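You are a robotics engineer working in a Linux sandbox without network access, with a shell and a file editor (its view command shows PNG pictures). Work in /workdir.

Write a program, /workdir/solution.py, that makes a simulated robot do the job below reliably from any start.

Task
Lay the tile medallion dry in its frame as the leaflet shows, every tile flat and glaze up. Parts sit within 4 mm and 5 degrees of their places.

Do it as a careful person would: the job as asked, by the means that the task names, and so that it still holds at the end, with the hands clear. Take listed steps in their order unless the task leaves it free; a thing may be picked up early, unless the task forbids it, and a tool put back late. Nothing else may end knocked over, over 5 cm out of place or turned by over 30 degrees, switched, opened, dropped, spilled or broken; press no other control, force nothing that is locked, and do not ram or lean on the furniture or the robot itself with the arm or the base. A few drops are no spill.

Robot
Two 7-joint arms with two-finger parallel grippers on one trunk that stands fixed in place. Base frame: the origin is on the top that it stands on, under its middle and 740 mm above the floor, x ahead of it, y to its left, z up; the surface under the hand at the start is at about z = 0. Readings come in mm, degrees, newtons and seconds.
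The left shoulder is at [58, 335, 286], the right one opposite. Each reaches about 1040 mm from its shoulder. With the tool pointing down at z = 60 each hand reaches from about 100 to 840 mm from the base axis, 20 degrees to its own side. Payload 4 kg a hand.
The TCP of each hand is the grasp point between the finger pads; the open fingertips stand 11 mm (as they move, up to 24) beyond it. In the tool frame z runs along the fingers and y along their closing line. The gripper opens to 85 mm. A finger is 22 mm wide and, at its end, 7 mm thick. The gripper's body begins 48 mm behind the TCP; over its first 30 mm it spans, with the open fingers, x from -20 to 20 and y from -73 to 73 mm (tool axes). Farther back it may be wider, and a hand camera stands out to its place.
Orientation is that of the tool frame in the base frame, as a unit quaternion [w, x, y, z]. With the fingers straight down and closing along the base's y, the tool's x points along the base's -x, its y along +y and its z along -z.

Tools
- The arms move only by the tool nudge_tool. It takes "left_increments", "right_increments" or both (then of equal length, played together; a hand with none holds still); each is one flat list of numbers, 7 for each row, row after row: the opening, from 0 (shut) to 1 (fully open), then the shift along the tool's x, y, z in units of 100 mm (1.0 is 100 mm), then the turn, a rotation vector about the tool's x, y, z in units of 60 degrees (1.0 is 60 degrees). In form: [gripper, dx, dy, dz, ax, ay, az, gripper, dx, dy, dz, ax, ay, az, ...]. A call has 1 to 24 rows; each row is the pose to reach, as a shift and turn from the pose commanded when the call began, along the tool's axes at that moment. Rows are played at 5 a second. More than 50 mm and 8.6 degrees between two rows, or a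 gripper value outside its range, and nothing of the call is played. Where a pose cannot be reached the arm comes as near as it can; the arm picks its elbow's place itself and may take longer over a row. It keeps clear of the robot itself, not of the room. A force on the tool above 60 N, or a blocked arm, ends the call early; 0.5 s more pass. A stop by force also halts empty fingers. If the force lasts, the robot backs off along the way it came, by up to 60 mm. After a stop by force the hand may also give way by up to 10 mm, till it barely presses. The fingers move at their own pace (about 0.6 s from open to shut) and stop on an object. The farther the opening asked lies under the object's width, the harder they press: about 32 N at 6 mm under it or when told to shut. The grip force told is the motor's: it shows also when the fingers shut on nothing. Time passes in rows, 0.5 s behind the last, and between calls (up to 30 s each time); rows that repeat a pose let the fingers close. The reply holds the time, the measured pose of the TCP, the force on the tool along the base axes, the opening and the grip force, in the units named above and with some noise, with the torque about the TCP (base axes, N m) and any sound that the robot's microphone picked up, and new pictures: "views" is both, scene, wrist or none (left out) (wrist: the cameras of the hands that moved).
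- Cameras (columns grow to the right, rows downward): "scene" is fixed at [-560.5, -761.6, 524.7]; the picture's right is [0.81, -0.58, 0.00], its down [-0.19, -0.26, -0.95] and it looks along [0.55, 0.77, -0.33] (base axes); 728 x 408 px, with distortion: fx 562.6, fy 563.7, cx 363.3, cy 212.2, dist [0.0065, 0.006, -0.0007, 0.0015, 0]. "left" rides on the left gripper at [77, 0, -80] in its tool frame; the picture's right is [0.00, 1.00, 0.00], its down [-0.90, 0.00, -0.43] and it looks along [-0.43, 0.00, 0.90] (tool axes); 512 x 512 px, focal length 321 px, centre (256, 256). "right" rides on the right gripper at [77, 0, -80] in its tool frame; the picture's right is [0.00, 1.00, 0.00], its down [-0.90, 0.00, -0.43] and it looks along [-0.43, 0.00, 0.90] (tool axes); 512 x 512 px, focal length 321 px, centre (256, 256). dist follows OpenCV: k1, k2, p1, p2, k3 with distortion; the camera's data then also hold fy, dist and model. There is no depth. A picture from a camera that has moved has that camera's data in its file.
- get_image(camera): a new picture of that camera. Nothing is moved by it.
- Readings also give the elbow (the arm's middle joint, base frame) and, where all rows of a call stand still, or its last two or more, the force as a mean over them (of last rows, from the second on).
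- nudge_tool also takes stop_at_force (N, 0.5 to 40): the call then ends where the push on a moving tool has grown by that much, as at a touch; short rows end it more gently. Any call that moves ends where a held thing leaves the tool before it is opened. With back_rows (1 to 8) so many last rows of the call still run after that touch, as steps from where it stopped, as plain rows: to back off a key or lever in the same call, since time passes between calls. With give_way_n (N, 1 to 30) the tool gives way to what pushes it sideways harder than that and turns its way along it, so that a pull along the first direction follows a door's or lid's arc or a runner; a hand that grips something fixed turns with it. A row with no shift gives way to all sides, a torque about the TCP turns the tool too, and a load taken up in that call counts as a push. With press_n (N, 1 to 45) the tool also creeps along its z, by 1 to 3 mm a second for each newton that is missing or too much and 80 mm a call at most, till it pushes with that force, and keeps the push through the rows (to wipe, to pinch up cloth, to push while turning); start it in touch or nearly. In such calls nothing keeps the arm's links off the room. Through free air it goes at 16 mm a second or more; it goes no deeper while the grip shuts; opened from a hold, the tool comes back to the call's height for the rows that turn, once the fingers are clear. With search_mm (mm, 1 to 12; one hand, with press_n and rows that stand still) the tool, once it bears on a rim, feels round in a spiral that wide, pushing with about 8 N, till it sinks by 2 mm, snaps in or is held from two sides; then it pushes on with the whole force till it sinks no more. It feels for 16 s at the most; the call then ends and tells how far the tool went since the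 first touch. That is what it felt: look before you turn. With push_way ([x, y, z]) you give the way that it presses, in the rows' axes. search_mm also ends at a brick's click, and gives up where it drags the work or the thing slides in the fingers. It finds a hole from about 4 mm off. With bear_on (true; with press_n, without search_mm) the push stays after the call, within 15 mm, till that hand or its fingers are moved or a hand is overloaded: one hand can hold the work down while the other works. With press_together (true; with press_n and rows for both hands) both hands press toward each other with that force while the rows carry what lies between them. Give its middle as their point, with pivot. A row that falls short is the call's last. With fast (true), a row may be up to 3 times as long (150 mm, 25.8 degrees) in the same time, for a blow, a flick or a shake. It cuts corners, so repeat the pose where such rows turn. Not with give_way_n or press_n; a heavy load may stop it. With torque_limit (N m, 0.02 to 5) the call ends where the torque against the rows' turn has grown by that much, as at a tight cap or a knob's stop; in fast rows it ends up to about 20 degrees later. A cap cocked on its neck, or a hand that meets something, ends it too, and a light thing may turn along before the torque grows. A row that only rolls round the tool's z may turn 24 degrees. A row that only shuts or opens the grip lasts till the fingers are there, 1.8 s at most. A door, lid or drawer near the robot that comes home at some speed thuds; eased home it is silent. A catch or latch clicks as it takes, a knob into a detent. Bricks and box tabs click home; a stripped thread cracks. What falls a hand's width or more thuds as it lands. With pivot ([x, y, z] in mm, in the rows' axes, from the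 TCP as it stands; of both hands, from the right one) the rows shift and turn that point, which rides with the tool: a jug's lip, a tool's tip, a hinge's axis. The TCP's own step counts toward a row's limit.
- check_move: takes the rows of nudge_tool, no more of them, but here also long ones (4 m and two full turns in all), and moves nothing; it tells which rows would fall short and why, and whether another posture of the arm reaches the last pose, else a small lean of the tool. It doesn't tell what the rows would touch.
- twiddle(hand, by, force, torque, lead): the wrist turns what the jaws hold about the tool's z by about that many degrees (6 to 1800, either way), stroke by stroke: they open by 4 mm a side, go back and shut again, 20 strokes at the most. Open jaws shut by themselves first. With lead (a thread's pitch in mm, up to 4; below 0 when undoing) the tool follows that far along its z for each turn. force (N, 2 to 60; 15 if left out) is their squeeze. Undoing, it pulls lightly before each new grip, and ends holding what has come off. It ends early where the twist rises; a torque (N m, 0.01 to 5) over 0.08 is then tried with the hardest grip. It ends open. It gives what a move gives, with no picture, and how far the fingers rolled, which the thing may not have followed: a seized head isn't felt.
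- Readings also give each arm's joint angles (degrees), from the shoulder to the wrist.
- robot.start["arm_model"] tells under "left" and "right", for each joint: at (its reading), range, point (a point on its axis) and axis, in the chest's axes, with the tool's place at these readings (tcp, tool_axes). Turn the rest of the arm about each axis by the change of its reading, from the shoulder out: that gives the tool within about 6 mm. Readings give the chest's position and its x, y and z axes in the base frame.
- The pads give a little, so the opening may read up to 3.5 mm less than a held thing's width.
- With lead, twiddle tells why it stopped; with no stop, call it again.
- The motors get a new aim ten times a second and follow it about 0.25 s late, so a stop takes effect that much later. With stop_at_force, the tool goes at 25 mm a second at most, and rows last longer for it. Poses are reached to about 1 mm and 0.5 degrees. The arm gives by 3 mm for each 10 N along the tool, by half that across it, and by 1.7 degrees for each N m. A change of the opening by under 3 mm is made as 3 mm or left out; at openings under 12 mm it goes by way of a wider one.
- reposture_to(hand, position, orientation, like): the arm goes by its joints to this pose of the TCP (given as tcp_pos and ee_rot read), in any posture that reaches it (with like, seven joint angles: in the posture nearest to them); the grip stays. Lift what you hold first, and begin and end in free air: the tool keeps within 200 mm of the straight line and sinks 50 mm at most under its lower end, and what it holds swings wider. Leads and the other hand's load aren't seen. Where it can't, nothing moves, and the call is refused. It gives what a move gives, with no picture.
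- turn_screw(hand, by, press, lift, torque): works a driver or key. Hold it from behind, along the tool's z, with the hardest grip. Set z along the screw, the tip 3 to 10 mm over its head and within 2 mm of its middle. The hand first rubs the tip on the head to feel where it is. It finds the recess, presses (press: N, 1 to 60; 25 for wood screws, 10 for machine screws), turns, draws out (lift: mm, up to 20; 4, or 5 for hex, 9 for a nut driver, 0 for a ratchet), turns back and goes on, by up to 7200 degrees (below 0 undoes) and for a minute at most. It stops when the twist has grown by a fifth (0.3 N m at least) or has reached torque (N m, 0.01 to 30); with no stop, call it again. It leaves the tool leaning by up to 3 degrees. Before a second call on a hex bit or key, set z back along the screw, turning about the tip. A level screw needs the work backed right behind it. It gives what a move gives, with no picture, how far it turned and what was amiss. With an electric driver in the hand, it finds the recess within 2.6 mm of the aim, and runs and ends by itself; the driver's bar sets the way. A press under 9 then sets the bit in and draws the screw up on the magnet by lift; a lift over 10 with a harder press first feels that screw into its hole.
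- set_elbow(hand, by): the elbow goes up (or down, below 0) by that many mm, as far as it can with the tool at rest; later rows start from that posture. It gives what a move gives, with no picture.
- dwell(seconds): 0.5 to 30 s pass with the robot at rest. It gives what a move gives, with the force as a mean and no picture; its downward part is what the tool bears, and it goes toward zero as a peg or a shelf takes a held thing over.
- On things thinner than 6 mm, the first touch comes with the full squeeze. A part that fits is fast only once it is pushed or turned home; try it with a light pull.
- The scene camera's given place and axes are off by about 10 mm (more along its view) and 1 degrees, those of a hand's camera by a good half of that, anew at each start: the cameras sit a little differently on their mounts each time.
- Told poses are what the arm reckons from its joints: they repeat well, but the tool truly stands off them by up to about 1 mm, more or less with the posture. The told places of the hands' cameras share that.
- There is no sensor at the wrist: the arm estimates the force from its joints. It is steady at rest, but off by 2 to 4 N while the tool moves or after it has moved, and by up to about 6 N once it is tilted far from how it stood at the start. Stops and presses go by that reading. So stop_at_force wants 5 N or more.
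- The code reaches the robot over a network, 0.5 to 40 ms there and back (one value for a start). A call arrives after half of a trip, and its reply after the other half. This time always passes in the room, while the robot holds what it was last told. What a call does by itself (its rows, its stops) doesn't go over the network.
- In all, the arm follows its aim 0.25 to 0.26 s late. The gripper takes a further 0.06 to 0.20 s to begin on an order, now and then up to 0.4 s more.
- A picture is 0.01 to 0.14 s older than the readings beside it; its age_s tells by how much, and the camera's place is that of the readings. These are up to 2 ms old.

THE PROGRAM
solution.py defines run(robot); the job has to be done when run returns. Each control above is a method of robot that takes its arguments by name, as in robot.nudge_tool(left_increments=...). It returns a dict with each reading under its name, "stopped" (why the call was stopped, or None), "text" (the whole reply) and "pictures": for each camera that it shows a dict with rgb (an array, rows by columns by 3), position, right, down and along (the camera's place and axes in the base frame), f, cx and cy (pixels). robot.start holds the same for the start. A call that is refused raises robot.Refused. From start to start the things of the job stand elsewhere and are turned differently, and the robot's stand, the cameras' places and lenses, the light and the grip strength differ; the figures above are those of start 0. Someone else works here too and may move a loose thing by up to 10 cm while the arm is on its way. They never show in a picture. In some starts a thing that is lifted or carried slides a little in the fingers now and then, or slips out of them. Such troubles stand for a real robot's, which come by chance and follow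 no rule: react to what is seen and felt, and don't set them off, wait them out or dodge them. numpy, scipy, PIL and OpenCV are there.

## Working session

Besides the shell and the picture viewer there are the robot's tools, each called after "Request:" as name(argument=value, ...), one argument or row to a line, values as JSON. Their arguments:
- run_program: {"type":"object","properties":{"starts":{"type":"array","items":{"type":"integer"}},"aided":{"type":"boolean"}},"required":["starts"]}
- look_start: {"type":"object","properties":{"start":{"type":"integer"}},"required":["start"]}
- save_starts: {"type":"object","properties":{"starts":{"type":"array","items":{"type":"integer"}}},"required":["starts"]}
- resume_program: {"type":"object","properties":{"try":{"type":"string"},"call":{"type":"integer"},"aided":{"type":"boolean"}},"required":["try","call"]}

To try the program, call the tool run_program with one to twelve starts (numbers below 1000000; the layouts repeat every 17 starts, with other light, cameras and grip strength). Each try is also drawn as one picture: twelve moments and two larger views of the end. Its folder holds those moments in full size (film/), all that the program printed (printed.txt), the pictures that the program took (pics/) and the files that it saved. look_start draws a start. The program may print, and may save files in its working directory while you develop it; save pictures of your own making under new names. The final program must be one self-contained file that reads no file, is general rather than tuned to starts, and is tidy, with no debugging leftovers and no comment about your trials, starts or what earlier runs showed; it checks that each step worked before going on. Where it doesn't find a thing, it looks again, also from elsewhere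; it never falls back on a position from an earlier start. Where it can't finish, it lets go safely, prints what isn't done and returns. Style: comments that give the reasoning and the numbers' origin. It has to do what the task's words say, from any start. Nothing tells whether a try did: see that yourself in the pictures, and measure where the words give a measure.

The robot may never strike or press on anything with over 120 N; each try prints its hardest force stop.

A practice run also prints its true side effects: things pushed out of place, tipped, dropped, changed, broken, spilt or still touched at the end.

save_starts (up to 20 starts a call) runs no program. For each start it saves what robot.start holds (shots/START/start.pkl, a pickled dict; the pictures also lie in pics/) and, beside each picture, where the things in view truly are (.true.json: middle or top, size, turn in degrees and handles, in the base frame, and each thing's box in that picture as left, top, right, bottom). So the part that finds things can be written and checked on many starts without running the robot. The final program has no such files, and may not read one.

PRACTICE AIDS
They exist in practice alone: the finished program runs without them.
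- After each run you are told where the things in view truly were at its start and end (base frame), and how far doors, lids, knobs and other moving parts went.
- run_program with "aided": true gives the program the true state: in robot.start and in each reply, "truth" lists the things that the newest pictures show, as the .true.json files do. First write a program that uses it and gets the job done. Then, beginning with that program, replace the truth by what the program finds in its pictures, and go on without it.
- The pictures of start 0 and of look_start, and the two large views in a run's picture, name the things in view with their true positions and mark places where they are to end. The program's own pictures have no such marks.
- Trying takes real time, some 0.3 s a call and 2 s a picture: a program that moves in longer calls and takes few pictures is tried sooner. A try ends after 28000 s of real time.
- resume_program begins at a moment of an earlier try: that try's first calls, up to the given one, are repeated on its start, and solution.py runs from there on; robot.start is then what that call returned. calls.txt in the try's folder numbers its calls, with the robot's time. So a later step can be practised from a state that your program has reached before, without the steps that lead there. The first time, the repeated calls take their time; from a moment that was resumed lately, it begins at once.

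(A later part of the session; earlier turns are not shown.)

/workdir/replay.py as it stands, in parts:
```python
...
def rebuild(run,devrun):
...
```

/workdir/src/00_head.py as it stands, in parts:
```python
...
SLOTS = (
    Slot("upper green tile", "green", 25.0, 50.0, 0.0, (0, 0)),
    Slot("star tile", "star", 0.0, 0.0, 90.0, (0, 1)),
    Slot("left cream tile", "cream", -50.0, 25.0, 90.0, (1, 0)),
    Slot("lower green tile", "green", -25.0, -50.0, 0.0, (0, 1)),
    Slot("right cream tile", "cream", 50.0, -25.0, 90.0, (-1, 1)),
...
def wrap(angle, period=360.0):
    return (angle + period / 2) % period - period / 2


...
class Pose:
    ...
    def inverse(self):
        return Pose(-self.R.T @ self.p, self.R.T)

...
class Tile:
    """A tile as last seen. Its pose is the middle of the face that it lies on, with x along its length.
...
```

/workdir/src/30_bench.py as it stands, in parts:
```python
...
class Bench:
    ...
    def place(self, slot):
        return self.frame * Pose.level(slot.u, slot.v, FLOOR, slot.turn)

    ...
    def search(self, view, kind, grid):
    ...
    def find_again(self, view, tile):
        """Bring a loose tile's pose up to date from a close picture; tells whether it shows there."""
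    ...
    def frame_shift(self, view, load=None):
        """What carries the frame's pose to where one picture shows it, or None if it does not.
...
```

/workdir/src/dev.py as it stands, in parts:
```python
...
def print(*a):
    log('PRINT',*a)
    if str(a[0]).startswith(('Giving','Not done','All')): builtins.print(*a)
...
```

Request:
run_program(
  starts=[70018,70019,70020,70007,70008,70009],
)

```text
start 70018: the program ran to its end; ended at 609 s after 478 calls; force stops 0; side effects: none; picture: runs/029_start70018/film.png
truly, at the start (base frame, mm): blue star tile middle [399.0, -14.0, 5.0], turned -96.0 degrees; green wall tile middle [790.0, 258.0, 5.0], turned 95.0 degrees; brown pencil tile middle [533.0, -80.0, 10.0], turned -33.0 degrees; cream wall tile middle [366.0, 210.0, 5.0], turned 134.0 degrees; brown pencil tile middle [779.0, 34.0, 10.0], turned 35.0 degrees; green wall tile middle [173.0, 286.0, 5.0], turned 60.0 degrees; brown pencil tile middle [293.0, 50.0, 10.0], turned -48.0 degrees; cream wall tile middle [942.0, 188.0, 5.0], turned -141.0 degrees; brown pencil tile middle [164.0, 52.0, 10.0], turned -67.0 degrees; leaflet middle [594.0, -250.0, 133.0], turned -178.0 degrees
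truly, at the end (base frame, mm): blue star tile middle [560.0, 90.0, 17.0], turned -180.0 degrees; green wall tile middle [585.0, 140.0, 17.0], turned 180.0 degrees; brown pencil tile middle [552.0, 8.0, 22.0], turned 1.0 degrees; cream wall tile middle [609.0, 65.0, 17.0], turned 90.0 degrees; brown pencil tile middle [478.0, 97.0, 22.0], turned 90.0 degrees; green wall tile middle [535.0, 41.0, 17.0], turned 0.0 degrees; brown pencil tile middle [642.0, 82.0, 22.0], turned -90.0 degrees; cream wall tile middle [511.0, 115.0, 17.0], turned 90.0 degrees; brown pencil tile middle [568.0, 172.0, 22.0], turned 0.0 degrees
Setback: the left arm was stopped (stopped in row 4 (left hand): the held thing left the tool; the commanded pose is now the measured one).
All nine tiles lie in their places.

start 70019: the program ran to its end; ended at 537 s after 420 calls; force stops 0; side effects: none; picture: runs/029_start70019/film.png
truly, at the start (base frame, mm): blue star tile middle [393.0, -209.0, 5.0], turned -59.0 degrees; green wall tile middle [257.0, 144.0, 5.0], turned -43.0 degrees; brown pencil tile middle [311.0, 429.0, 10.0], turned 51.0 degrees; brown pencil tile middle [460.0, 90.0, 10.0], turned -87.0 degrees; green wall tile middle [308.0, -323.0, 5.0], turned -15.0 degrees; brown pencil tile middle [188.0, -255.0, 10.0], turned -87.0 degrees; cream wall tile middle [266.0, 268.0, 5.0], turned -38.0 degrees; brown pencil tile middle [348.0, -489.0, 10.0], turned 141.0 degrees; leaflet middle [629.0, -94.0, 133.0], turned -92.0 degrees
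truly, at the end (base frame, mm): blue star tile middle [311.0, -41.0, 17.0], turned 90.0 degrees; green wall tile middle [262.0, -16.0, 17.0], turned 90.0 degrees; brown pencil tile middle [302.0, -122.0, 22.0], turned 0.0 degrees; cream wall tile middle [285.0, -90.0, 17.0], turned 0.0 degrees; brown pencil tile middle [392.0, -48.0, 22.0], turned -90.0 degrees; green wall tile middle [360.0, -65.0, 17.0], turned -90.0 degrees; brown pencil tile middle [317.0, 42.0, 22.0], turned 0.0 degrees; cream wall tile middle [336.0, 9.0, 17.0], turned 180.0 degrees; brown pencil tile middle [228.0, -32.0, 22.0], turned -90.0 degrees
Setback: the pencil tile is no longer where it was seen.
All nine tiles lie in their places.

start 70020: the program ran to its end; ended at 613 s after 459 calls; force stops 0; side effects: none; picture: runs/029_start70020/film.png
truly, at the start (base frame, mm): blue star tile middle [369.0, -26.0, 5.0], turned -176.0 degrees; green wall tile middle [145.0, 418.0, 5.0], turned -2.0 degrees; brown pencil tile middle [309.0, 488.0, 10.0], turned 155.0 degrees; cream wall tile middle [99.0, 168.0, 5.0], turned 40.0 degrees; brown pencil tile middle [470.0, 585.0, 10.0], turned 6.0 degrees; green wall tile middle [301.0, 61.0, 5.0], turned -165.0 degrees; brown pencil tile middle [207.0, -260.0, 10.0], turned 154.0 degrees; cream wall tile middle [190.0, 590.0, 5.0], turned 11.0 degrees; brown pencil tile middle [175.0, -70.0, 10.0], turned -135.0 degrees; leaflet middle [603.0, 294.0, 133.0], turned -83.0 degrees
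truly, at the end (base frame, mm): blue star tile middle [311.0, 260.0, 17.0], turned -180.0 degrees; green wall tile middle [260.0, 285.0, 17.0], turned 90.0 degrees; brown pencil tile middle [302.0, 178.0, 22.0], turned -180.0 degrees; cream wall tile middle [334.0, 309.0, 17.0], turned 0.0 degrees; brown pencil tile middle [392.0, 252.0, 22.0], turned 90.0 degrees; green wall tile middle [360.0, 235.0, 17.0], turned -90.0 degrees; brown pencil tile middle [228.0, 268.0, 22.0], turned -90.0 degrees; cream wall tile middle [286.0, 210.0, 17.0], turned 0.0 degrees; brown pencil tile middle [318.0, 342.0, 22.0], turned 0.0 degrees
Setback: the left arm was stopped (stopped in row 2 (left hand): the held thing left the tool; the commanded pose is now the measured one).
All nine tiles lie in their places.

start 70007: the program ran to its end; ended at 566 s after 448 calls; force stops 0; side effects: none; picture: runs/029_start70007/film.png
truly, at the start (base frame, mm): blue star tile middle [434.0, -145.0, 5.0], turned 39.0 degrees; green wall tile middle [289.0, 232.0, 5.0], turned 103.0 degrees; brown pencil tile middle [191.0, 480.0, 10.0], turned -175.0 degrees; cream wall tile middle [178.0, -178.0, 5.0], turned 162.0 degrees; brown pencil tile middle [90.0, 159.0, 10.0], turned 100.0 degrees; green wall tile middle [246.0, -277.0, 5.0], turned -4.0 degrees; brown pencil tile middle [264.0, -341.0, 10.0], turned 9.0 degrees; cream wall tile middle [444.0, 333.0, 5.0], turned 38.0 degrees; brown pencil tile middle [397.0, -464.0, 10.0], turned 48.0 degrees; leaflet middle [612.0, 18.0, 133.0], turned -85.0 degrees
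truly, at the end (base frame, mm): blue star tile middle [311.0, 10.0, 17.0], turned 90.0 degrees; green wall tile middle [261.0, 35.0, 17.0], turned 90.0 degrees; brown pencil tile middle [303.0, -72.0, 22.0], turned 180.0 degrees; cream wall tile middle [335.0, 60.0, 17.0], turned 180.0 degrees; brown pencil tile middle [393.0, 2.0, 22.0], turned 90.0 degrees; green wall tile middle [360.0, -15.0, 17.0], turned -90.0 degrees; brown pencil tile middle [229.0, 18.0, 22.0], turned 90.0 degrees; cream wall tile middle [285.0, -40.0, 17.0], turned 0.0 degrees; brown pencil tile middle [318.0, 92.0, 22.0], turned 180.0 degrees
Setback: the right arm was stopped (stopped in row 5 (right hand): the held thing left the tool; the commanded pose is now the measured one).
All nine tiles lie in their places.

start 70008: the program ran to its end; ended at 486 s after 375 calls; force stops 0; side effects: none; picture: runs/029_start70008/film.png
truly, at the start (base frame, mm): blue star tile middle [306.0, -1.0, 5.0], turned 78.0 degrees; green wall tile middle [206.0, 387.0, 5.0], turned 135.0 degrees; brown pencil tile middle [449.0, 457.0, 10.0], turned -172.0 degrees; cream wall tile middle [474.0, 123.0, 5.0], turned 107.0 degrees; brown pencil tile middle [197.0, 587.0, 10.0], turned -109.0 degrees; green wall tile middle [114.0, -104.0, 5.0], turned -148.0 degrees; brown pencil tile middle [451.0, -184.0, 10.0], turned 2.0 degrees; cream wall tile middle [455.0, 356.0, 5.0], turned 44.0 degrees; brown pencil tile middle [350.0, -274.0, 10.0], turned 135.0 degrees; leaflet middle [629.0, 210.0, 133.0], turned -91.0 degrees
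truly, at the end (base frame, mm): blue star tile middle [310.0, 159.0, 17.0], turned 0.0 degrees; green wall tile middle [260.0, 184.0, 17.0], turned 90.0 degrees; brown pencil tile middle [318.0, 241.0, 22.0], turned 180.0 degrees; cream wall tile middle [285.0, 110.0, 17.0], turned 0.0 degrees; brown pencil tile middle [304.0, 77.0, 22.0], turned -180.0 degrees; green wall tile middle [360.0, 135.0, 17.0], turned -90.0 degrees; brown pencil tile middle [392.0, 152.0, 22.0], turned 90.0 degrees; cream wall tile middle [335.0, 209.0, 17.0], turned 0.0 degrees; brown pencil tile middle [228.0, 167.0, 22.0], turned -90.0 degrees
All nine tiles lie in their places.

start 70009: the program ran to its end; ended at 701 s after 533 calls; force stops 0; side effects: none; picture: runs/029_start70009/film.png
truly, at the start (base frame, mm): blue star tile middle [499.0, -84.0, 5.0], turned -6.0 degrees; green wall tile middle [229.0, 606.0, 5.0], turned 120.0 degrees; brown pencil tile middle [249.0, 412.0, 10.0], turned 93.0 degrees; cream wall tile middle [152.0, -19.0, 5.0], turned 179.0 degrees; brown pencil tile middle [381.0, 519.0, 10.0], turned 76.0 degrees; green wall tile middle [340.0, -121.0, 5.0], turned -33.0 degrees; brown pencil tile middle [152.0, -125.0, 10.0], turned -164.0 degrees; cream wall tile middle [154.0, 406.0, 5.0], turned 10.0 degrees; brown pencil tile middle [315.0, -286.0, 10.0], turned 14.0 degrees; leaflet middle [596.0, 258.0, 133.0], turned -95.0 degrees
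truly, at the end (base frame, mm): blue star tile middle [310.0, 159.0, 17.0], turned 0.0 degrees; green wall tile middle [260.0, 184.0, 17.0], turned -90.0 degrees; brown pencil tile middle [317.0, 242.0, 22.0], turned 0.0 degrees; cream wall tile middle [334.0, 209.0, 17.0], turned 180.0 degrees; brown pencil tile middle [302.0, 78.0, 22.0], turned 0.0 degrees; green wall tile middle [359.0, 135.0, 17.0], turned 90.0 degrees; brown pencil tile middle [391.0, 152.0, 22.0], turned -90.0 degrees; cream wall tile middle [285.0, 110.0, 17.0], turned 180.0 degrees; brown pencil tile middle [228.0, 167.0, 22.0], turned 90.0 degrees
Setback: the green tile is no longer where it was seen.
Setback: the right arm was stopped (stopped in row 20 (right hand): the held thing left the tool; the commanded pose is now the measured one).
Setback: the upper green tile stays off its place.
Setback: the right arm was stopped (stopped in row 4 (right hand): the held thing left the tool; the commanded pose is now the measured one).
All nine tiles lie in their places.
```

```bash
cd /workdir && cat ends.py && python3 ends.py 029 && ls runs/029_start70009 && grep -c . runs/029_start70009/calls.txt
```

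```text
import sys,glob,cv2,numpy as np
ims=[]
for d in sorted(sum((glob.glob(f'runs/{b}_start*') for b in sys.argv[1:]),[])):
    p=sorted([p for p in glob.glob(d+'/pics/*.png') if '/000_' not in p],key=lambda p:int(p.split('/')[-1].split('_')[0]))[-1]
    im=cv2.resize(cv2.imread(p)[:400,56:456],(270,270),interpolation=cv2.INTER_AREA); cv2.putText(im,d.split('start')[1],(4,16),0,.55,(0,255,255),2); ims.append(im)
while len(ims)%6: ims.append(ims[0]*0)
cv2.imwrite('v/ends.png',np.vstack([np.hstack(ims[i:i+6]) for i in range(0,len(ims),6)]))
calls.txt
film
film.png
pics
printed.txt
solution.py
533
```

View /workdir/v/ends.png

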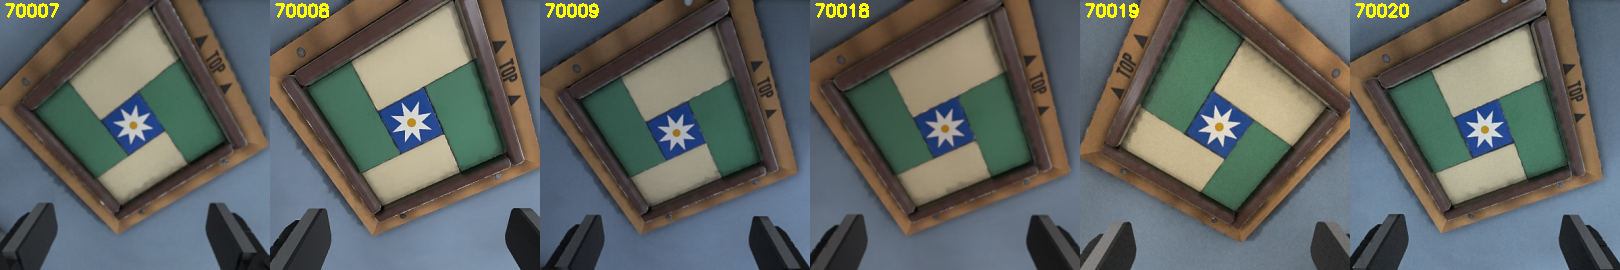

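```bash
cd /workdir && cat contact.py; ls runs/029_start70009/pics | grep png | tr '\n' ' '; echo; sed -n 95,200p runs/029_start70009/calls.txt | cut -c1-170
```

```text
import sys,glob,cv2,numpy as np
d=glob.glob(f'runs/{sys.argv[1]}')[0]; a,b=int(sys.argv[2]),int(sys.argv[3]); s=int(sys.argv[4]) if len(sys.argv)>4 else 160
ps=sorted([p for p in glob.glob(d+'/pics/*.png') if '/000_' not in p],key=lambda p:int(p.split('/')[-1].split('_')[0]))
ims=[]
for i,p in list(enumerate(ps))[a:b]:
    im=cv2.resize(cv2.imread(p),(s,s),interpolation=cv2.INTER_AREA); cv2.putText(im,f"{i} {p.split('/')[-1][:-4]}",(2,12),0,.42,(0,255,255),1); ims.append(im)
n=1600//s
while len(ims)%n: ims.append(ims[0]*0)
cv2.imwrite('v/a.png',np.vstack([np.hstack(ims[i:i+n]) for i in range(0,len(ims),n)]))
000_left.png 000_right.png 000_scene.png 009_left.png 011_left.png 014_left.png 016_left.png 020_right.png 022_right.png 025_right.png 027_right.png 034_left.png 037_left.png 041_left.png 044_left.png 048_left.png 051_left.png 057_right.png 060_right.png 065_right.png 068_right.png 072_right.png 075_right.png 083_left.png 087_left.png 094_right.png 098_right.png 101_right.png 105_right.png 114_right.png 127_right.png 130_right.png 140_right.png 143_right.png 152_right.png 155_right.png 164_right.png 168_right.png 171_right.png 174_right.png 183_right.png 186_right.png 195_right.png 198_right.png 207_right.png 210_right.png 215_right.png 219_right.png 227_right.png 231_right.png 235_right.png 242_right.png 246_right.png 250_right.png 267_left.png 271_left.png 284_left.png 288_left.png 292_left.png 299_left.png 304_right.png 310_left.png 314_left.png 324_left.png 330_left.png 332_left.png 340_left.png 343_left.png 348_left.png 369_right.png 373_right.png 383_right.png 387_right.png 390_right.png 398_right.png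 408_left.png 412_left.png 423_left.png 425_left.png 427_left.png 445_left.png 453_right.png 457_right.png 468_right.png 472_right.png 474_right.png 489_right.png 493_right.png 498_right.png 508_right.png 512_right.png 514_right.png 528_right.png 535_left.png 539_left.png 552_left.png 555_left.png 558_left.png 571_left.png 578_right.png 
95 142.6 s nudge_tool
96 142.6 s get_image
97 143.5 s nudge_tool
98 148.0 s nudge_tool
99 149.7 s nudge_tool
100 150.8 s nudge_tool
101 153.8 s nudge_tool
102 154.7 s nudge_tool
103 158.9 s reposture_to
104 158.9 s check_move
105 163.5 s nudge_tool
106 164.4 s nudge_tool
107 164.4 s get_image
108 164.5 s check_move
109 166.2 s nudge_tool
110 166.2 s get_image
111 169.2 s nudge_tool
112 170.7 s nudge_tool
113 173.3 s nudge_tool
114 174.2 s nudge_tool
115 175.7 s nudge_tool
116 177.2 s nudge_tool
117 179.3 s nudge_tool
118 179.3 s get_image
119 179.4 s check_move
120 182.1 s nudge_tool
121 182.1 s get_image
122 185.1 s nudge_tool
123 186.6 s nudge_tool
124 189.1 s nudge_tool
125 190.1 s nudge_tool
126 191.3 s nudge_tool
127 192.9 s nudge_tool
128 194.6 s nudge_tool
129 194.6 s get_image
130 194.7 s check_move
131 197.4 s nudge_tool
132 197.4 s get_image
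133 200.4 s nudge_tool
134 201.9 s nudge_tool
135 204.4 s nudge_tool
136 205.3 s nudge_tool
137 206.4 s nudge_tool
138 207.9 s nudge_tool
139 209.8 s nudge_tool
140 209.8 s get_image
141 209.9 s check_move
142 212.6 s nudge_tool
143 212.6 s get_image
144 212.8 s check_move
145 214.3 s nudge_tool
146 214.3 s get_image
147 214.4 s check_move
148 215.9 s nudge_tool
149 215.9 s get_image
150 218.9 s nudge_tool
151 220.4 s nudge_tool
152 222.9 s nudge_tool
153 223.8 s nudge_tool
154 224.9 s nudge_tool
155 226.4 s nudge_tool
156 228.3 s nudge_tool
157 228.3 s get_image
158 228.4 s check_move
159 231.1 s nudge_tool
160 231.2 s get_image
161 234.1 s nudge_tool
162 235.6 s nudge_tool
163 238.2 s nudge_tool
164 239.1 s nudge_tool
165 240.0 s nudge_tool
166 241.5 s nudge_tool
167 243.2 s nudge_tool
168 243.2 s get_image
169 243.2 s check_move
170 246.0 s nudge_tool
171 246.0 s get_image
172 248.9 s nudge_tool
173 250.4 s nudge_tool
174 252.9 s nudge_tool
175 253.8 s nudge_tool
176 254.7 s nudge_tool
177 256.2 s nudge_tool
178 257.9 s nudge_tool
179 257.9 s get_image
180 258.0 s check_move
181 260.7 s nudge_tool
182 260.7 s get_image
183 260.9 s check_move
184 263.9 s nudge_tool
185 264.8 s nudge_tool
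186 264.8 s get_image
187 265.0 s check_move
188 266.3 s nudge_tool
189 267.8 s nudge_tool
190 267.9 s get_image
191 267.9 s check_move
192 268.8 s nudge_tool
193 271.0 s nudge_tool
194 272.1 s nudge_tool
195 274.0 s nudge_tool
196 275.1 s nudge_tool
197 276.4 s nudge_tool
198 276.4 s get_image
199 277.8 s nudge_tool
200 281.1 s nudge_tool
```

```bash
cd /workdir && python3 contact.py 029_start70009 20 52 200
```

```text
(no output)
```

View /workdir/v/a.png

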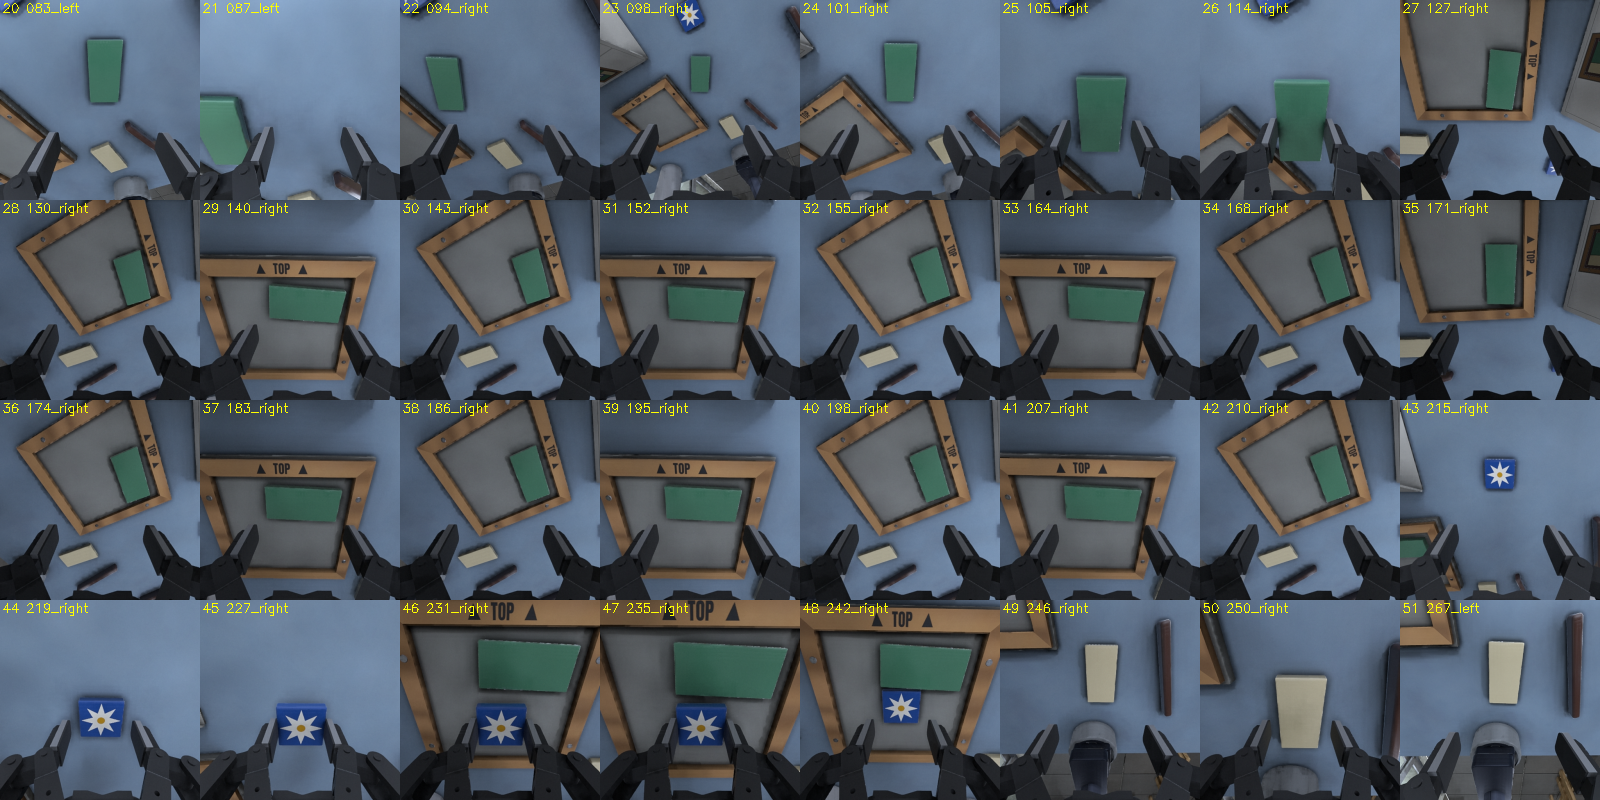

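```bash
cd /workdir && cat replay.py; cat t_laid.py | head -40; cat lib.py | head -30
```

```text
exec(open('lib.py').read())
def rebuild(run,devrun):
    D=load_run(devrun); d0=f'runs/{run}/pics/'
    pics=[p for p in sorted(glob.glob(d0+'*.png'),key=lambda p:int(p.split('/')[-1].split('_')[0])) if '/000_' not in p]
    cams={}
    for h in ('left','right'):
        r=[d for d in D if d['hand']==h][-1]; c=Camera.__new__(Camera); c.mount=Pose(*r['mount']); c.error=np.zeros(6); c.calibrated=False; c.table_rgb=TABLE_RGB; cams[h]=c
    def mkv(i,op=85):
        p=pics[i]; j=json.load(open(p[:-4]+'.json')); j['rgb']=cv2.imread(p)[...,::-1]; return View(cams[p[:-4].split('_')[-1]],j,op)
    views=[mkv(i) for i in range(8)]
    for c in cams.values(): c.balance([v for v in views if v.camera is c])
    for v in views: v.refresh()
    fr=find_frame(views); close=[mkv(i) for i in range(8,20)]
    ex=calibrate(close,fr)
    for v in close: v.refresh()
    ex=turn_to_top(ex,close); b=get(D[-1]).bench; b.frame=ex; b.loose=[]
    return mkv,b
exec(open('lib.py').read())
# laid-tile measurement against truth, on every view that has laid tiles
for st in sys.argv[1:]:
    D=load_run(st); E={k:[] for k in SIZES}; n=0
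    for i,d in enumerate(D):
        if not d['laid'] or d['load'] or d['tag'] not in('carry_in','look_at','set_right'): continue
        v=get(d); b=v.bench
        if np.linalg.norm((v.tool.p-b.frame.p)[:2])>130: continue
        slots=list(b.laid) if d['tag']=='look_at' else [list(b.laid)[-1]]
        un=b.check_laid(v,slots)
        for s in slots:
            t=b.laid[s]; T=[q for q in d['truth'] if s.kind in q['name']]
            if not T: continue
            q=min(T,key=lambda q:np.linalg.norm(q['centre']-t.pose.p))
            e=(t.pose.p-q['centre'])@t.pose.R
            E[s.kind].append(f"{i}:UNSEEN" if s in un else f"{i}:{e[0]:.1f},{e[1]:.1f}")
    for k in E: print(st,k,' '.join(E[k]))
import pickle,glob,json,time,sys
exec(open('/workdir/src/00_head.py').read()+open('/workdir/src/10_vision.py').read())
np.set_printoptions(suppress=True,precision=2,linewidth=170)
def load_view(d,error=None):
    cam=Camera.__new__(Camera); cam.mount=Pose(*d['mount']); cam.error=d['error'].copy() if error is None else error; cam.calibrated=d['cal']; cam.table_rgb=d['table']
    told=Pose(*d['told'])
    pic=dict(rgb=d['raw'],position=told.p,right=told.R[:,0],down=told.R[:,1],along=told.R[:,2],f=d.get('f',321.0),cx=256,cy=256)
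    return View(cam,pic,d['opening'])
def sheet(ims,n,name):
    ims=list(ims)
    while len(ims)%n: ims.append(ims[0]*0)
    cv2.imwrite(name,np.vstack([np.hstack(ims[i:i+n]) for i in range(0,len(ims),n)])[...,::-1])
def label(im,t):
    im=np.ascontiguousarray(im); cv2.putText(im,str(t),(5,18),0,.55,(255,255,0),2); return im
def draw(im,view,pts,col,k=1):
    for u in view.project(pts):
        if abs(u).max()<3000: cv2.circle(im,tuple(int(round(c)) for c in ((u+.5)*k-.5)*16),8,col,-1,cv2.LINE_AA,4)
def pe(p):
    return np.r_[p.p,Rotation.from_matrix(p.R).as_euler('ZYX',degrees=True)]
def load_run(path):
    if not path.startswith('runs'): path=sorted(glob.glob(f'runs/*_start{path}'))[-1]
    D=pickle.load(open(path+'/views.pkl','rb'))
    pics=[p for p in sorted(glob.glob(path+'/pics/*.png'),key=lambda p:int(p.split('/')[-1].split('_')[0])) if '/000_' not in p]
    assert len(pics)==len(D),(len(pics),len(D))
    for d,p in zip(D,pics): d['png']=p
    return D
def mk(t): return Tile(t[0],Pose(*t[1:3]),roll=0 if len(t)<4 else 90 if t[3] is True or t[3] is np.True_ else int(t[3]))
def get(d):
    d=dict(d,raw=cv2.imread(d['png'])[...,::-1].copy()); v=load_view(d); v.im=d['raw']
    v.load=d['load'] and mk(d['load'])
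```

```bash
cd /workdir && ls -d runs/028* && cat > t_drag.py <<'EOF'
exec(open('replay.py').read())
dev=sorted(glob.glob('runs/028_*'))[0]
mkv,b=rebuild('029_start70009',dev); b.laid={}
slot=SLOTS[0]; place=b.place(slot)
t=Tile('green',place); b.loose=[t]
for i in range(27,43):
    v=mkv(i); b.find_again(v,t); sh=b.frame_shift(v)
    rel=(sh*place).inverse()*t.pose
    print(i,rel.p[:2].round(1),round(wrap(rel.yaw,180),1),t.vague, 'tool',((sh*place).inverse()*v.tool).p.round(1))
EOF
python3 t_drag.py
```

```text
runs/028_start70001
runs/028_start70002
runs/028_start70003
27 [9.9 2.1] -6.0 False tool [ 37.7  -0.5 124.4]
28 [10.2  2.1] -6.0 False tool [ -6.5 -59.7 155. ]
29 [5.6 1.3] -4.5 False tool [-1.4 -1.9 71.1]
30 [5.6 1.6] -4.7 False tool [ -7.3 -59.9 155. ]
31 [3.9 1.1] -3.5 False tool [-1.6 -1.7 71.5]
32 [3.9 1.4] -3.7 False tool [ -6.5 -59.1 155.3]
33 [4.  1.1] -3.5 False tool [-1.8 -1.8 71.7]
34 [3.8 1.4] -3.7 False tool [ -6.7 -59.4 155.3]
35 [3.5 1.3] -3.7 False tool [ 41.1  -0.7 124.6]
36 [3.7 1.4] -3.8 False tool [ -6.7 -59.1 155.1]
37 [0.5 1.3] -2.5 False tool [-1.1 -1.3 71.7]
38 [0.5 1.6] -2.6 False tool [ -5.7 -59.2 155.3]
39 [0.5 1.3] -2.5 False tool [-1.1 -1.5 71.8]
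40 [0.4 1.6] -2.6 False tool [ -6.1 -58.5 155.2]
41 [0.6 1.2] -2.4 False tool [-0.8 -2.2 71.9]
42 [0.5 1.6] -2.7 False tool [ -5.9 -59.5 155.5]
```

```bash
cd /workdir && cat src/dev.py src/drop.py; grep -l -i "drag" runs/*/out.txt 2>/dev/null | head -30; grep -h -i "drag" runs/*/out.txt | cut -c1-200 | head -40
```

```text
# ----- development harness (not part of the final program)
import pickle, time, sys, traceback, builtins
class Watchdog(BaseException): pass
np.set_printoptions(suppress=True,precision=1,linewidth=170)
LOG=[None]; VIEWS=[]; SPY=[None]
def log(*a):
    s=SPY[0]; builtins.print(f'[{s.n} {s.clock:.0f}s v{len(VIEWS)-1}]',*a,file=LOG[0],flush=True)
def print(*a):
    log('PRINT',*a)
    if str(a[0]).startswith(('Giving','Not done','All')): builtins.print(*a)
class Spy:
    def __init__(s, robot, maxcalls=1800, maxtime=2400):
        s._r=robot; s.start=robot.start; s.Refused=robot.Refused; s.n=0; s.t0=time.time(); s.mc=maxcalls; s.mt=maxtime
        s.truth=None; s.clock=0
    def __getattr__(s,name):
        fn=getattr(s._r,name)
        def g(**k):
            s.n+=1
            if s.n>s.mc or time.time()-s.t0>s.mt: raise Watchdog('watchdog')
            j0=name=='set_elbow' and JOB[0].body.reading[k['hand']+'_joint angles']; r=fn(**k); s.truth=r.get('truth',s.truth); s.clock=r.get('clock',s.clock)
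            for key in r:
                if any(w in key for w in ('reach','sound','short','hear')) and 'every row' not in key: log('   reply:',key,str(r[key])[:150])
            if name=='set_elbow': log('   set_elbow',j0,r[k['hand']+'_joint angles'])
            if r.get('stopped') and 'as much as was asked' not in r['stopped']: log('   stopped:',r['stopped'][:200])
            return r
        return g
def pe(p): return np.r_[p.p,Rotation.from_matrix(p.R).as_euler('ZYX',degrees=True)]
def true_near(kind,p):
    T=[t for t in SPY[0].truth or [] if kind in t['name']]
    if not T: return ''
    t=min(T,key=lambda t:np.linalg.norm(np.array(t['centre'])-p)); return f"TRUE {t['centre']} y{t['yaw']} t{t['tilt']} z{t['foot_top_z']}"
def safe(fn,*a,**k):
    try: fn(*a,**k)
    except Exception as e: log('HOOK ERROR',repr(e))
def after(cls,name,fn):
    old=getattr(cls,name)
    def new(*a,**k):
        r=old(*a,**k); safe(fn,r,*a,**k); return r
    setattr(cls,name,staticmethod(new) if isinstance(cls.__dict__[name],staticmethod) else new)
def before(cls,name,fn):
    old=getattr(cls,name)
    def new(*a,**k):
        safe(fn,*a,**k); return old(*a,**k)
    setattr(cls,name,new)
def tp(t): return (t.kind,t.pose.p,t.pose.R,t.roll)
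JOB=[None]
def keep(view,arm):
    b=JOB[0].bench
    VIEWS.append(dict(tag=sys._getframe(2).f_code.co_name,hand=arm.hand,told=(view.told.p,view.told.R),mount=(view.camera.mount.p,view.camera.mount.R),error=view.camera.error.copy(),table=view.camera.table_rgb,opening=view.opening,cal=view.camera.calibrated,f=view.f,truth=SPY[0].truth,
      load=arm.load and tp(arm.load),frame=b and (b.frame.p,b.frame.R),laid=b and {SLOTS.index(s):tp(t) for s,t in b.laid.items()},loose=b and [tp(t) for t in b.loose]))
after(Arm,'look',keep)
before(Job,'survey',lambda j:JOB.__setitem__(0,j))
after(Job,'survey',lambda r,j:log('survey frame',pe(j.bench.frame)[[0,1,3]],'leaflet',pe(j.body.leaflet)[[0,1,3]],[a.camera.error for a in j.arms],[(t.kind[0],round(t.score,2)) for t in j.bench.loose]))
before(Job,'advance',lambda j,s:log('=====',s.name))
before(Job,'survey_again',lambda j:log('SURVEY AGAIN'))
after(Job,'survey_again',lambda r,j:log('  stock',[(t.kind[0],t.pose.p[:2].round(),round(t.score,2)) for t in j.bench.loose]))
after(Bench,'find_again',lambda r,b,v,t:(not r or t.vague or t.roll or t.pose.p[2]>1) and log('  find',r,'VAGUE'*int(t.vague),f'ROLL{t.roll}'*int(t.roll>0),pe(t.pose),true_near(t.kind,t.pose.p)))
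after(Job,'adopt',lambda r,j,t:r and log('  ADOPT'))
after(Planner,'meeting',lambda r,p,g:log('  meeting',r and (r.giving.p,r.giving.tool_angles,r.taking.p,r.taking.tool_angles)))
after(Job,'put_down',lambda r,j,a,g:log('  put down',pe(j.bench.loose[-1].pose)[[0,1,3]]))
before(Job,'pick',lambda j,p:log('pick',p.arm.hand,f'cost {p.cost:.1f}',pe(p.pose),'grip',p.grip.holding.p[0].round(),p.grip.taking.tool_angles[:2],'final' if p.final else f'relay {pe(p.goal)[[0,1,3]]}',true_near(p.tile.kind,p.pose.p)))
after(Job,'measure_load',lambda r,a,v:log('  load',a.opening,pe(Pose([0,0,-tip_reach(a.opening)],np.eye(3)).shifted(0).__class__([0,0,0],FINGERS_DOWN)*Pose([0,0,-tip_reach(a.opening)],np.eye(3))*a.load.pose),'at',pe(v.tool*a.load.pose),true_near(a.load.kind,v.tool.p)))
after(Bench,'frame_shift',lambda r,b,v,l=None:log('  shift',r and pe(b.frame.inverse()*r*b.frame)))
after(Arm,'feel',lambda r,a,g,f=6:log('  feel',r,'left',(a.pose.p-g.p),'tip',round(tip_height(a.pose,a.opening),1),'load',a.load and round(a.pose(a.load.pose.p)[2],1)))
after(Bench,'check_laid',lambda r,b,v,ss:[log('  laid',s.name,'UNSEEN' if s in r else '',(b.frame.inverse()(b.laid[s].pose.p)-[s.u,s.v,0])[:2],round(wrap(b.laid[s].pose.yaw-b.place(s).yaw,90),1),b.laid[s].pose.p[:2],true_near(s.kind,b.laid[s].pose.p)) for s in ss])
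before(Job,'drag',lambda j,t,g:log('DRAG',t.offset(g)))
after(Arm,'can_visit',lambda r,a,*g:r or log('  OBJECTED',a.hand,g[0].p,g[-1].p,len(g)))
after(Job,'feels_level',lambda r,a,t:log('  PROUD' if not r else '  level',true_near('pencil',t.pose.p)))
real_run=run
def run(robot):
    LOG[0]=open('out.txt','w'); SPY[0]=Spy(robot)
    try: real_run(SPY[0])
    except BaseException:
        log(traceback.format_exc()); builtins.print('CRASH',traceback.format_exc()[-150:])
    finally:
        log('END',[(t['name'][:7],t['tilt']) for t in SPY[0].truth or [] if t.get('tilt')])
        pickle.dump(VIEWS,open('views.pkl','wb')); log('real',round(time.time()-SPY[0].t0),'MB',__import__('resource').getrusage(0).ru_maxrss//1024)


# ----- practice only: let go of tiles on purpose on the way in, to exercise the recovery
import random
DROPS={'n':0}
_steer=Job.steer
def steer(self,arm,goal):
    rng=DROPS.setdefault('rng',random.Random(int(abs(self.arms[0].camera.error[0])*1e4)))
    key=tuple(goal.p.round(-1)); far=np.linalg.norm((arm.aim(arm.load.pose.p)-goal.p)[:2])
    if far>20 and DROPS.get(key,0)<1 and rng.random()<0.75:
        DROPS[key]=DROPS.get(key,0)+1
        track=arm.route(arm.aim,goal.at_height(PASSING_HEIGHT)*arm.load.pose.inverse(),arm.load)
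        d=rng.uniform(0,220)
        if track:
            k=next(i for i,p in enumerate(track) if np.linalg.norm(p.p-track[-1].p)<=d)
            step=max(np.linalg.norm(track[1].p-track[0].p)/25,angle_between(track[0],track[1])/6.5); n=max(1,int(1/step))
            k0=max(0,k-4*n); arm.move(*track[:k0+1],stride=25.0)
            poses=[track[min(k0+n*i,120)] for i in range(1,7)]
            rows=arm.rows(poses,arm.asked_opening); key=arm.hand+'_increments'
            for i in range(2,6): rows[key][7*i]=(arm.opening+12)/85
            self.body.call('nudge_tool',**rows); arm.aim=poses[-1]
            arm.set_fingers(arm.asked_opening)
            log('  DROPPED at',round(d)); raise Trouble('dropped for practice')
    return _steer(self,arm,goal)
Job.steer=steer
_gs=glaze_side
def glaze_side(view,tile):
    r=_gs(view,tile)
    if tile.roll==90 and not DROPS.get('flip') and DROPS['rng'].random()<0.6: DROPS['flip']=1; log('  FLIP for practice'); return -r
    return r
runs/010_start34/out.txt
runs/010_start38/out.txt
runs/012_start31/out.txt
runs/012_start32/out.txt
runs/012_start33/out.txt
runs/012_start37/out.txt
runs/012_start38/out.txt
runs/012_start46/out.txt
runs/014_start34/out.txt
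runs/014_start38/out.txt
runs/014_start39/out.txt
runs/014_start41/out.txt
runs/016_start35/out.txt
runs/016_start36/out.txt
runs/016_start39/out.txt
runs/016_start40/out.txt
runs/016_start42/out.txt
runs/017_start110/out.txt
runs/018_start120/out.txt
runs/018_start121/out.txt
runs/018_start123/out.txt
runs/019_start126/out.txt
runs/019_start128/out.txt
runs/019_start130/out.txt
runs/020_start131/out.txt
runs/020_start132/out.txt
runs/020_start134/out.txt
runs/022_start2006/out.txt
runs/028_start70001/out.txt
runs/028_start70002/out.txt
[117 196s v34] DRAG (np.float64(2.3189067512617387), 0.3419118344991432)
[110 187s v31] DRAG (np.float64(2.7485736147024795), 0.01889624891038011)
[283 376s v61] DRAG (np.float64(2.0852587309435275), 0.17221364878597)
[293 392s v63] DRAG (np.float64(2.101397930952174), 0.47779519371067636)
[499 665s v90] DRAG (np.float64(15.000000000000002), 0.0)
[611 828s v109] DRAG (np.float64(2.407724221427219), 0.6513211371046026)
[163 246s v40] DRAG (np.float64(2.9620564376829717), 0.08895971469976871)
[173 259s v42] DRAG (np.float64(2.038014377068836), 0.3643082351278508)
[682 916s v121] DRAG (np.float64(2.0672077400020736), 0.51159155151025)
[692 932s v123] DRAG (np.float64(3.309244095794994), 0.06994670258362135)
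[126 204s v33] DRAG (np.float64(15.0), 0.0)
[297 436s v61] DRAG (np.float64(2.233538789476896), 0.0913292922673179)
[599 824s v109] DRAG (np.float64(30.000000000000014), 1.4210854715202004e-14)
[619 872s v111] DRAG (np.float64(29.999999999999993), 0.0)
[316 394s v67] DRAG (np.float64(15.0), 0.0)
[178 212s v35] DRAG (np.float64(15.0), 0.0)
[252 316s v48] DRAG (np.float64(2.4828672997053274), 0.22684456683080612)
[881 1163s v138] DRAG (np.float64(2.274651555405325), 0.3978954881132495)
[245 329s v55] DRAG (np.float64(15.00000000000005), 0.0)
[326 437s v68] DRAG (np.float64(30.0), 0.0)
[373 497s v77] DRAG (np.float64(2.3527835851965033), 0.204286524468003)
[94 157s v25] DRAG (np.float64(15.0), 0.0)
[204 304s v43] DRAG (np.float64(2.36890990922737), 0.23344422682606591)
[255 368s v52] DRAG (np.float64(15.0), 0.0)
[370 509s v72] DRAG (np.float64(15.0), 0.0)
[689 889s v124] DRAG (np.float64(30.0), 0.0)
[262 342s v54] DRAG (np.float64(2.1817237800034204), 0.06694797754943238)
[273 355s v56] DRAG (np.float64(2.0139323177535213), 0.07263925691108852)
[622 768s v115] DRAG (np.float64(2.6226663454218713), 0.3085119176293034)
[487 570s v101] DRAG (np.float64(16.160595171737832), 0.04260774861180039)
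[502 592s v104] DRAG (np.float64(15.248121854216633), 0.21481468644532242)
[530 627s v111] DRAG (np.float64(15.990355643628028), 0.05267744726052115)
[545 645s v114] DRAG (np.float64(15.226326469162183), 0.028202350707914547)
[560 666s v117] DRAG (np.float64(14.493004946655816), 0.13436921946475877)
[191 266s v43] DRAG (np.float64(2.209308568049913), 0.28521953358173846)
[175 247s v40] DRAG (np.float64(2.1579143876799294), 0.19343669546145748)
[256 351s v54] DRAG (np.float64(5.1768886130258), 0.4815852815136168)
[881 1206s v147] DRAG (np.float64(3.347943243516591), 0.10213049206578262)
[156 247s v37] DRAG (np.float64(2.12590356777962), 0.04796299314796215)
[221 279s v49] DRAG (np.float64(3.7652301330692732), 0.022026319380955783)
```

```bash
cd /workdir && python3 - <<'EOF'
import glob,re
for f in sorted(glob.glob('runs/*/out.txt')):
    L=open(f).read().split('\n')
    for i,l in enumerate(L):
        if 'DRAG' in l:
            d=re.findall(r'[-\d.]+(?:e-\d+)?',l.split('DRAG')[1].replace('float64',''))
            prev=[x for x in L[max(0,i-12):i] if 'laid' in x or 'find' in x]
            nxt=[x for x in L[i+1:i+7] if 'laid' in x or 'find' in x or 'pick' in x]
            name=nxt and re.search(r'laid (.*? tile)',nxt[0])
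            if name:
                p=[x for x in prev if name.group(1) in x]
                g=lambda x: re.search(r'tile\s+(\w*\s*\[.*?\] \S+)',x).group(1)
                print(f.split('/')[1],'%.1f %.1f'%(float(d[0]),float(d[1])),name.group(1),p and g(p[-1]),'->',g(nxt[0]))
            else: print(f.split('/')[1],'%.1f'%float(d[0]),'way_out')
EOF
```

```text
Traceback (most recent call last):
  File "<stdin>", line 13, in <module>
ValueError: could not convert string to float: '.'
```

```bash
cd /workdir && cat > drags.py <<'EOF'
import glob,re,sys
for f in sorted(glob.glob(f'runs/{sys.argv[1] if len(sys.argv)>1 else ""}*/out.txt')):
    L=open(f).read().split('\n')
    for i,l in enumerate(L):
        if 'DRAG' in l:
            d=re.findall(r'\d[\d.]*(?:e-\d+)?',l.split('DRAG')[1].replace('np.float64',''))
            prev=[x for x in L[max(0,i-14):i] if 'laid' in x or 'find' in x]
            nxt=[x for x in L[i+1:i+7] if 'laid' in x or 'find' in x or 'pick' in x]
            name=nxt and re.search(r'laid (.*? tile)',nxt[0])
            if name:
                p=[x for x in prev if name.group(1) in x]
                g=lambda x: re.search(r'tile\s+(\w*\s*\[.*?\] \S+)',x).group(1)
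                print(f.split('/')[1],'%.1f %.1f'%(float(d[0]),float(d[1])),name.group(1),p and g(p[-1]),'->',g(nxt[0]))
            else: print(f.split('/')[1],'%.1f'%float(d[0]),'way_out')
EOF
python3 drags.py
```

```text
010_start34 2.3 0.3 star tile [-1.   2.1] -0.3 -> [-0.9  0.8] -0.3
010_start38 2.7 0.0 star tile [-0.5  2.7] 0.0 -> [1.  0.2] 0.1
012_start31 2.1 0.2 star tile [1.1 1.8] -0.2 -> [-0.6  0.6] -0.1
012_start31 2.1 0.5 right cream tile [ 1.9 -0.8] -0.5 -> [-1.3  0.6] -0.0
012_start32 15.0 0.0 upper green tile [] -> [-0.3  0.8] 0.3
012_start32 2.4 0.7 lower green tile [ 0.2 -2.4] 0.7 -> [-0.1 -2.1] 0.4
012_start33 3.0 0.1 star tile [0.2 3. ] -0.1 -> [0.4 0.7] 0.2
012_start33 2.0 0.4 upper green tile [0.8 1.9] -0.4 -> [0.6 0.3] -0.1
012_start37 2.1 0.5 lower green tile [ 0.1 -2.1] 0.5 -> [-0.3 -2.6] 0.5
012_start37 3.3 0.1 right cream tile [3.3 0.2] 0.1 -> [2.3 0.3] 0.2
012_start38 15.0 0.0 upper green tile [-0.1 -0.1] 0.2 -> [-0.1 -0.2] 0.2
012_start46 2.2 0.1 lower green tile [-2.2  0.3] 0.1 -> [0.3 0.3] 0.2
012_start46 30.0 0.0 upper green tile [] -> [-1.7  0.4] 0.7
012_start46 30.0 way_out
014_start34 15.0 0.0 upper green tile [] -> [0.6 0.4] -0.3
014_start38 15.0 0.0 upper green tile [] -> [ 0.6 -0. ] 0.2
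014_start38 2.5 0.2 star tile [-0.2  2.5] 0.2 -> [0.2 0.9] 0.2
014_start38 2.3 0.4 lower green tile [-1.3 -1.9] 0.4 -> [ 0.5 -3. ] 1.0
014_start39 15.0 0.0 upper green tile [1.4 0.3] -0.1 -> [1.4 0.3] -0.2
014_start39 30.0 way_out
014_start39 2.4 0.2 right cream tile [-0.4 -2.3] -0.2 -> [-1.4 -1.8] 0.0
014_start41 15.0 way_out
016_start35 2.4 0.2 star tile [-0.4  2.3] 0.2 -> [-0.4  1. ] 0.0
016_start35 15.0 0.0 upper green tile [-0.1  1.6] -0.1 -> [-0.1  1.5] 0.0
016_start35 15.0 way_out
016_start35 30.0 0.0 upper green tile [] -> [-0.3  0.3] 0.7
016_start36 2.2 0.1 left cream tile [-0.5  2.1] -0.1 -> [-0.3  2.1] -0.2
016_start36 2.0 0.1 left cream tile [-0.5  2. ] -0.1 -> [-0.2  2. ] -0.3
016_start36 2.6 0.3 lower green tile [ 1.1 -2.4] 0.3 -> [-0.6  0.5] 0.5
016_start39 16.2 0.0 upper green tile [  2.1 -16. ] 0.0 -> [-0.6 -0.2] 0.0
016_start39 15.2 0.2 star tile [  1.  -15.2] 0.2 -> [-1.3  0.5] 0.3
016_start39 16.0 0.1 left cream tile [ -0.8 -16. ] 0.1 -> [-0.8 -0.5] -0.1
016_start39 15.2 0.0 lower green tile [ -0.9 -15.2] -0.0 -> [-1.3 -0.1] -0.2
016_start39 14.5 0.1 right cream tile [  1.2 -14.4] -0.1 -> [-0.9 -1.1] 0.0
016_start40 2.2 0.3 star tile [-0.7  2.1] -0.3 -> [-0.   0.9] -0.4
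016_start42 2.2 0.2 upper green tile [1.5 1.5] -0.2 -> [0.3 0. ] -0.3
016_start42 5.2 0.5 left cream tile [-3.1  4.1] 0.5 -> [-0.7  1. ] 0.5
016_start42 3.3 0.1 right cream tile [3.2 1. ] 0.1 -> [-0.8  1.2] 0.4
017_start110 2.1 0.0 left cream tile [-0.7  2. ] 0.0 -> [-0.2  1.6] 0.1
018_start120 3.8 0.0 lower green tile [-3.7  0.7] -0.0 -> [-2.6  0.7] 0.0
018_start120 2.4 0.1 lower green tile [-2.4  0.4] 0.1 -> [-2.2  0.5] 0.1
018_start120 2.1 0.1 lower green tile [ 0.2 -2.1] 0.1 -> [-0.5 -1.5] 0.3
018_start121 2.0 0.7 upper green tile [-0.3  2. ] -0.7 -> [-0.6  1.1] -0.6
018_start121 2.5 0.3 star tile [0.7 2.4] -0.3 -> [-0.5  0.2] -0.3
018_start123 2.4 0.5 lower green tile [-1.7 -1.8] 0.5 -> [ 0.6 -2.1] 0.2
019_start126 2.1 0.1 left cream tile [ 0.2 -2. ] -0.1 -> [-0.  1.] -0.1
019_start126 3.1 0.2 right cream tile [3.1 0.2] 0.2 -> [1.6 0.5] 0.8
019_start128 2.0 0.1 lower green tile [ 0.1 -2. ] 0.1 -> [-0.3  1. ] 0.6
019_start130 2.3 0.4 star tile [-0.4  2.2] 0.4 -> [0.2 1.1] 0.2
020_start131 4.4 0.2 lower green tile [ 1.2 -4.2] 0.2 -> [-0.3 -0.9] 0.4
020_start132 3.0 0.4 left cream tile [-3.  -0.6] 0.4 -> [ 0.7 -0.5] 0.2
020_start134 2.7 0.3 star tile [-0.4  2.7] -0.3 -> [-0.5  0.8] 0.3
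020_start134 2.3 0.1 upper green tile [0.5 2.2] -0.1 -> [-0.4  0.4] 0.3
020_start134 2.6 0.4 left cream tile [-0.8  2.5] 0.4 -> [-0.4  2. ] 0.2
020_start134 2.2 0.1 left cream tile [-0.6  2.1] 0.1 -> [-0.6  2.1] -0.0
020_start134 2.1 0.1 left cream tile [-0.5  2.1] 0.1 -> [-0.3  1.7] 0.0
022_start2006 2.6 0.1 star tile [-0.8  2.5] -0.1 -> [-0.4  1.2] -0.0
022_start2006 2.3 0.3 left cream tile [-1.2  1.9] 0.3 -> [-0.   0.9] 0.3
028_start70001 2.6 0.0 lower green tile [ 2.4 -0.9] -0.0 -> [-1.2  0.2] -0.1
028_start70001 2.3 0.2 lower green tile [-0.1 -2.3] 0.2 -> [-1.  -2.1] 0.6
028_start70002 3.4 0.2 star tile [2.1 2.7] -0.2 -> [-0.6 -0.6] -0.3
028_start70002 2.4 0.1 right cream tile [2.3 0.7] 0.1 -> [ 1.6 -0.1] -0.0
028_start70003 2.3 0.1 lower green tile [ 1.3 -1.9] 0.1 -> [-1.3 -1.8] 0.4
```

```bash
cd /workdir && cp solution.py old/final_c.py && cat > ex5.py <<'EOF'
import numpy as np
def run(robot):
    np.set_printoptions(suppress=True,precision=2)
    g=60/85
    def n(rows,**k): return robot.nudge_tool(right_increments=[float(x) for r in rows for x in r],**k)
    def row(x=0,y=0,z=0,rz=0): return [g,x/100,y/100,z/100,0,0,rz/60]
    def where():
        r=robot.get_image(camera='right')
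        t=min([t for t in r['truth'] if 'green' in t['name']],key=lambda t:np.linalg.norm(np.array(t['centre'][:2])-[260,185]))
        return np.array([*t['centre'][:2],t['yaw']])
    r=robot.dwell(seconds=0.5); z0=r['right_tcp_pos'][2]; print(r['right_tcp_pos'],r['right_opening'])
    p=where(); print(p)
    sgn=1
    for mode,val in (('aim',2.5),('aim',2.5),('aim',5),('aim',5),('press',6),('press',6),('press',12),('press',12),('press',20),('press',20)):
        r=n([row(z=4*i) for i in range(1,10)]+[row(z=36)],stop_at_force=6); zt=r['right_tcp_pos'][2]
        a=np.array(r['right_tcp_pos'])
        if mode=='aim':
            r=n([row(z=val)]*2); f0=r['right_force']; a=np.array(r['right_tcp_pos'])
            r=n([row(y=sgn*i*2.5) for i in range(1,5)]+[row(y=sgn*10)])
        else:
            r=n([row()]*4,press_n=val); f0=r['right_force']; a=np.array(r['right_tcp_pos'])
            r=n([row(y=sgn*i*2.5) for i in range(1,5)]+[row(y=sgn*10)],press_n=val)
        f1=r['right_force']; b=np.array(r['right_tcp_pos'])
        up=z0-b[2]
        n([row(z=-up*i/3) for i in (1,2,3,3)])
        q=where(); print(mode,val,'touch z',zt,'f',f0,f1,'tool moved',b-a,'tile moved',q-p,r['stopped']); p=q; sgn=-sgn
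EOF
cp ex5.py solution.py
```

```text
(no output)
```

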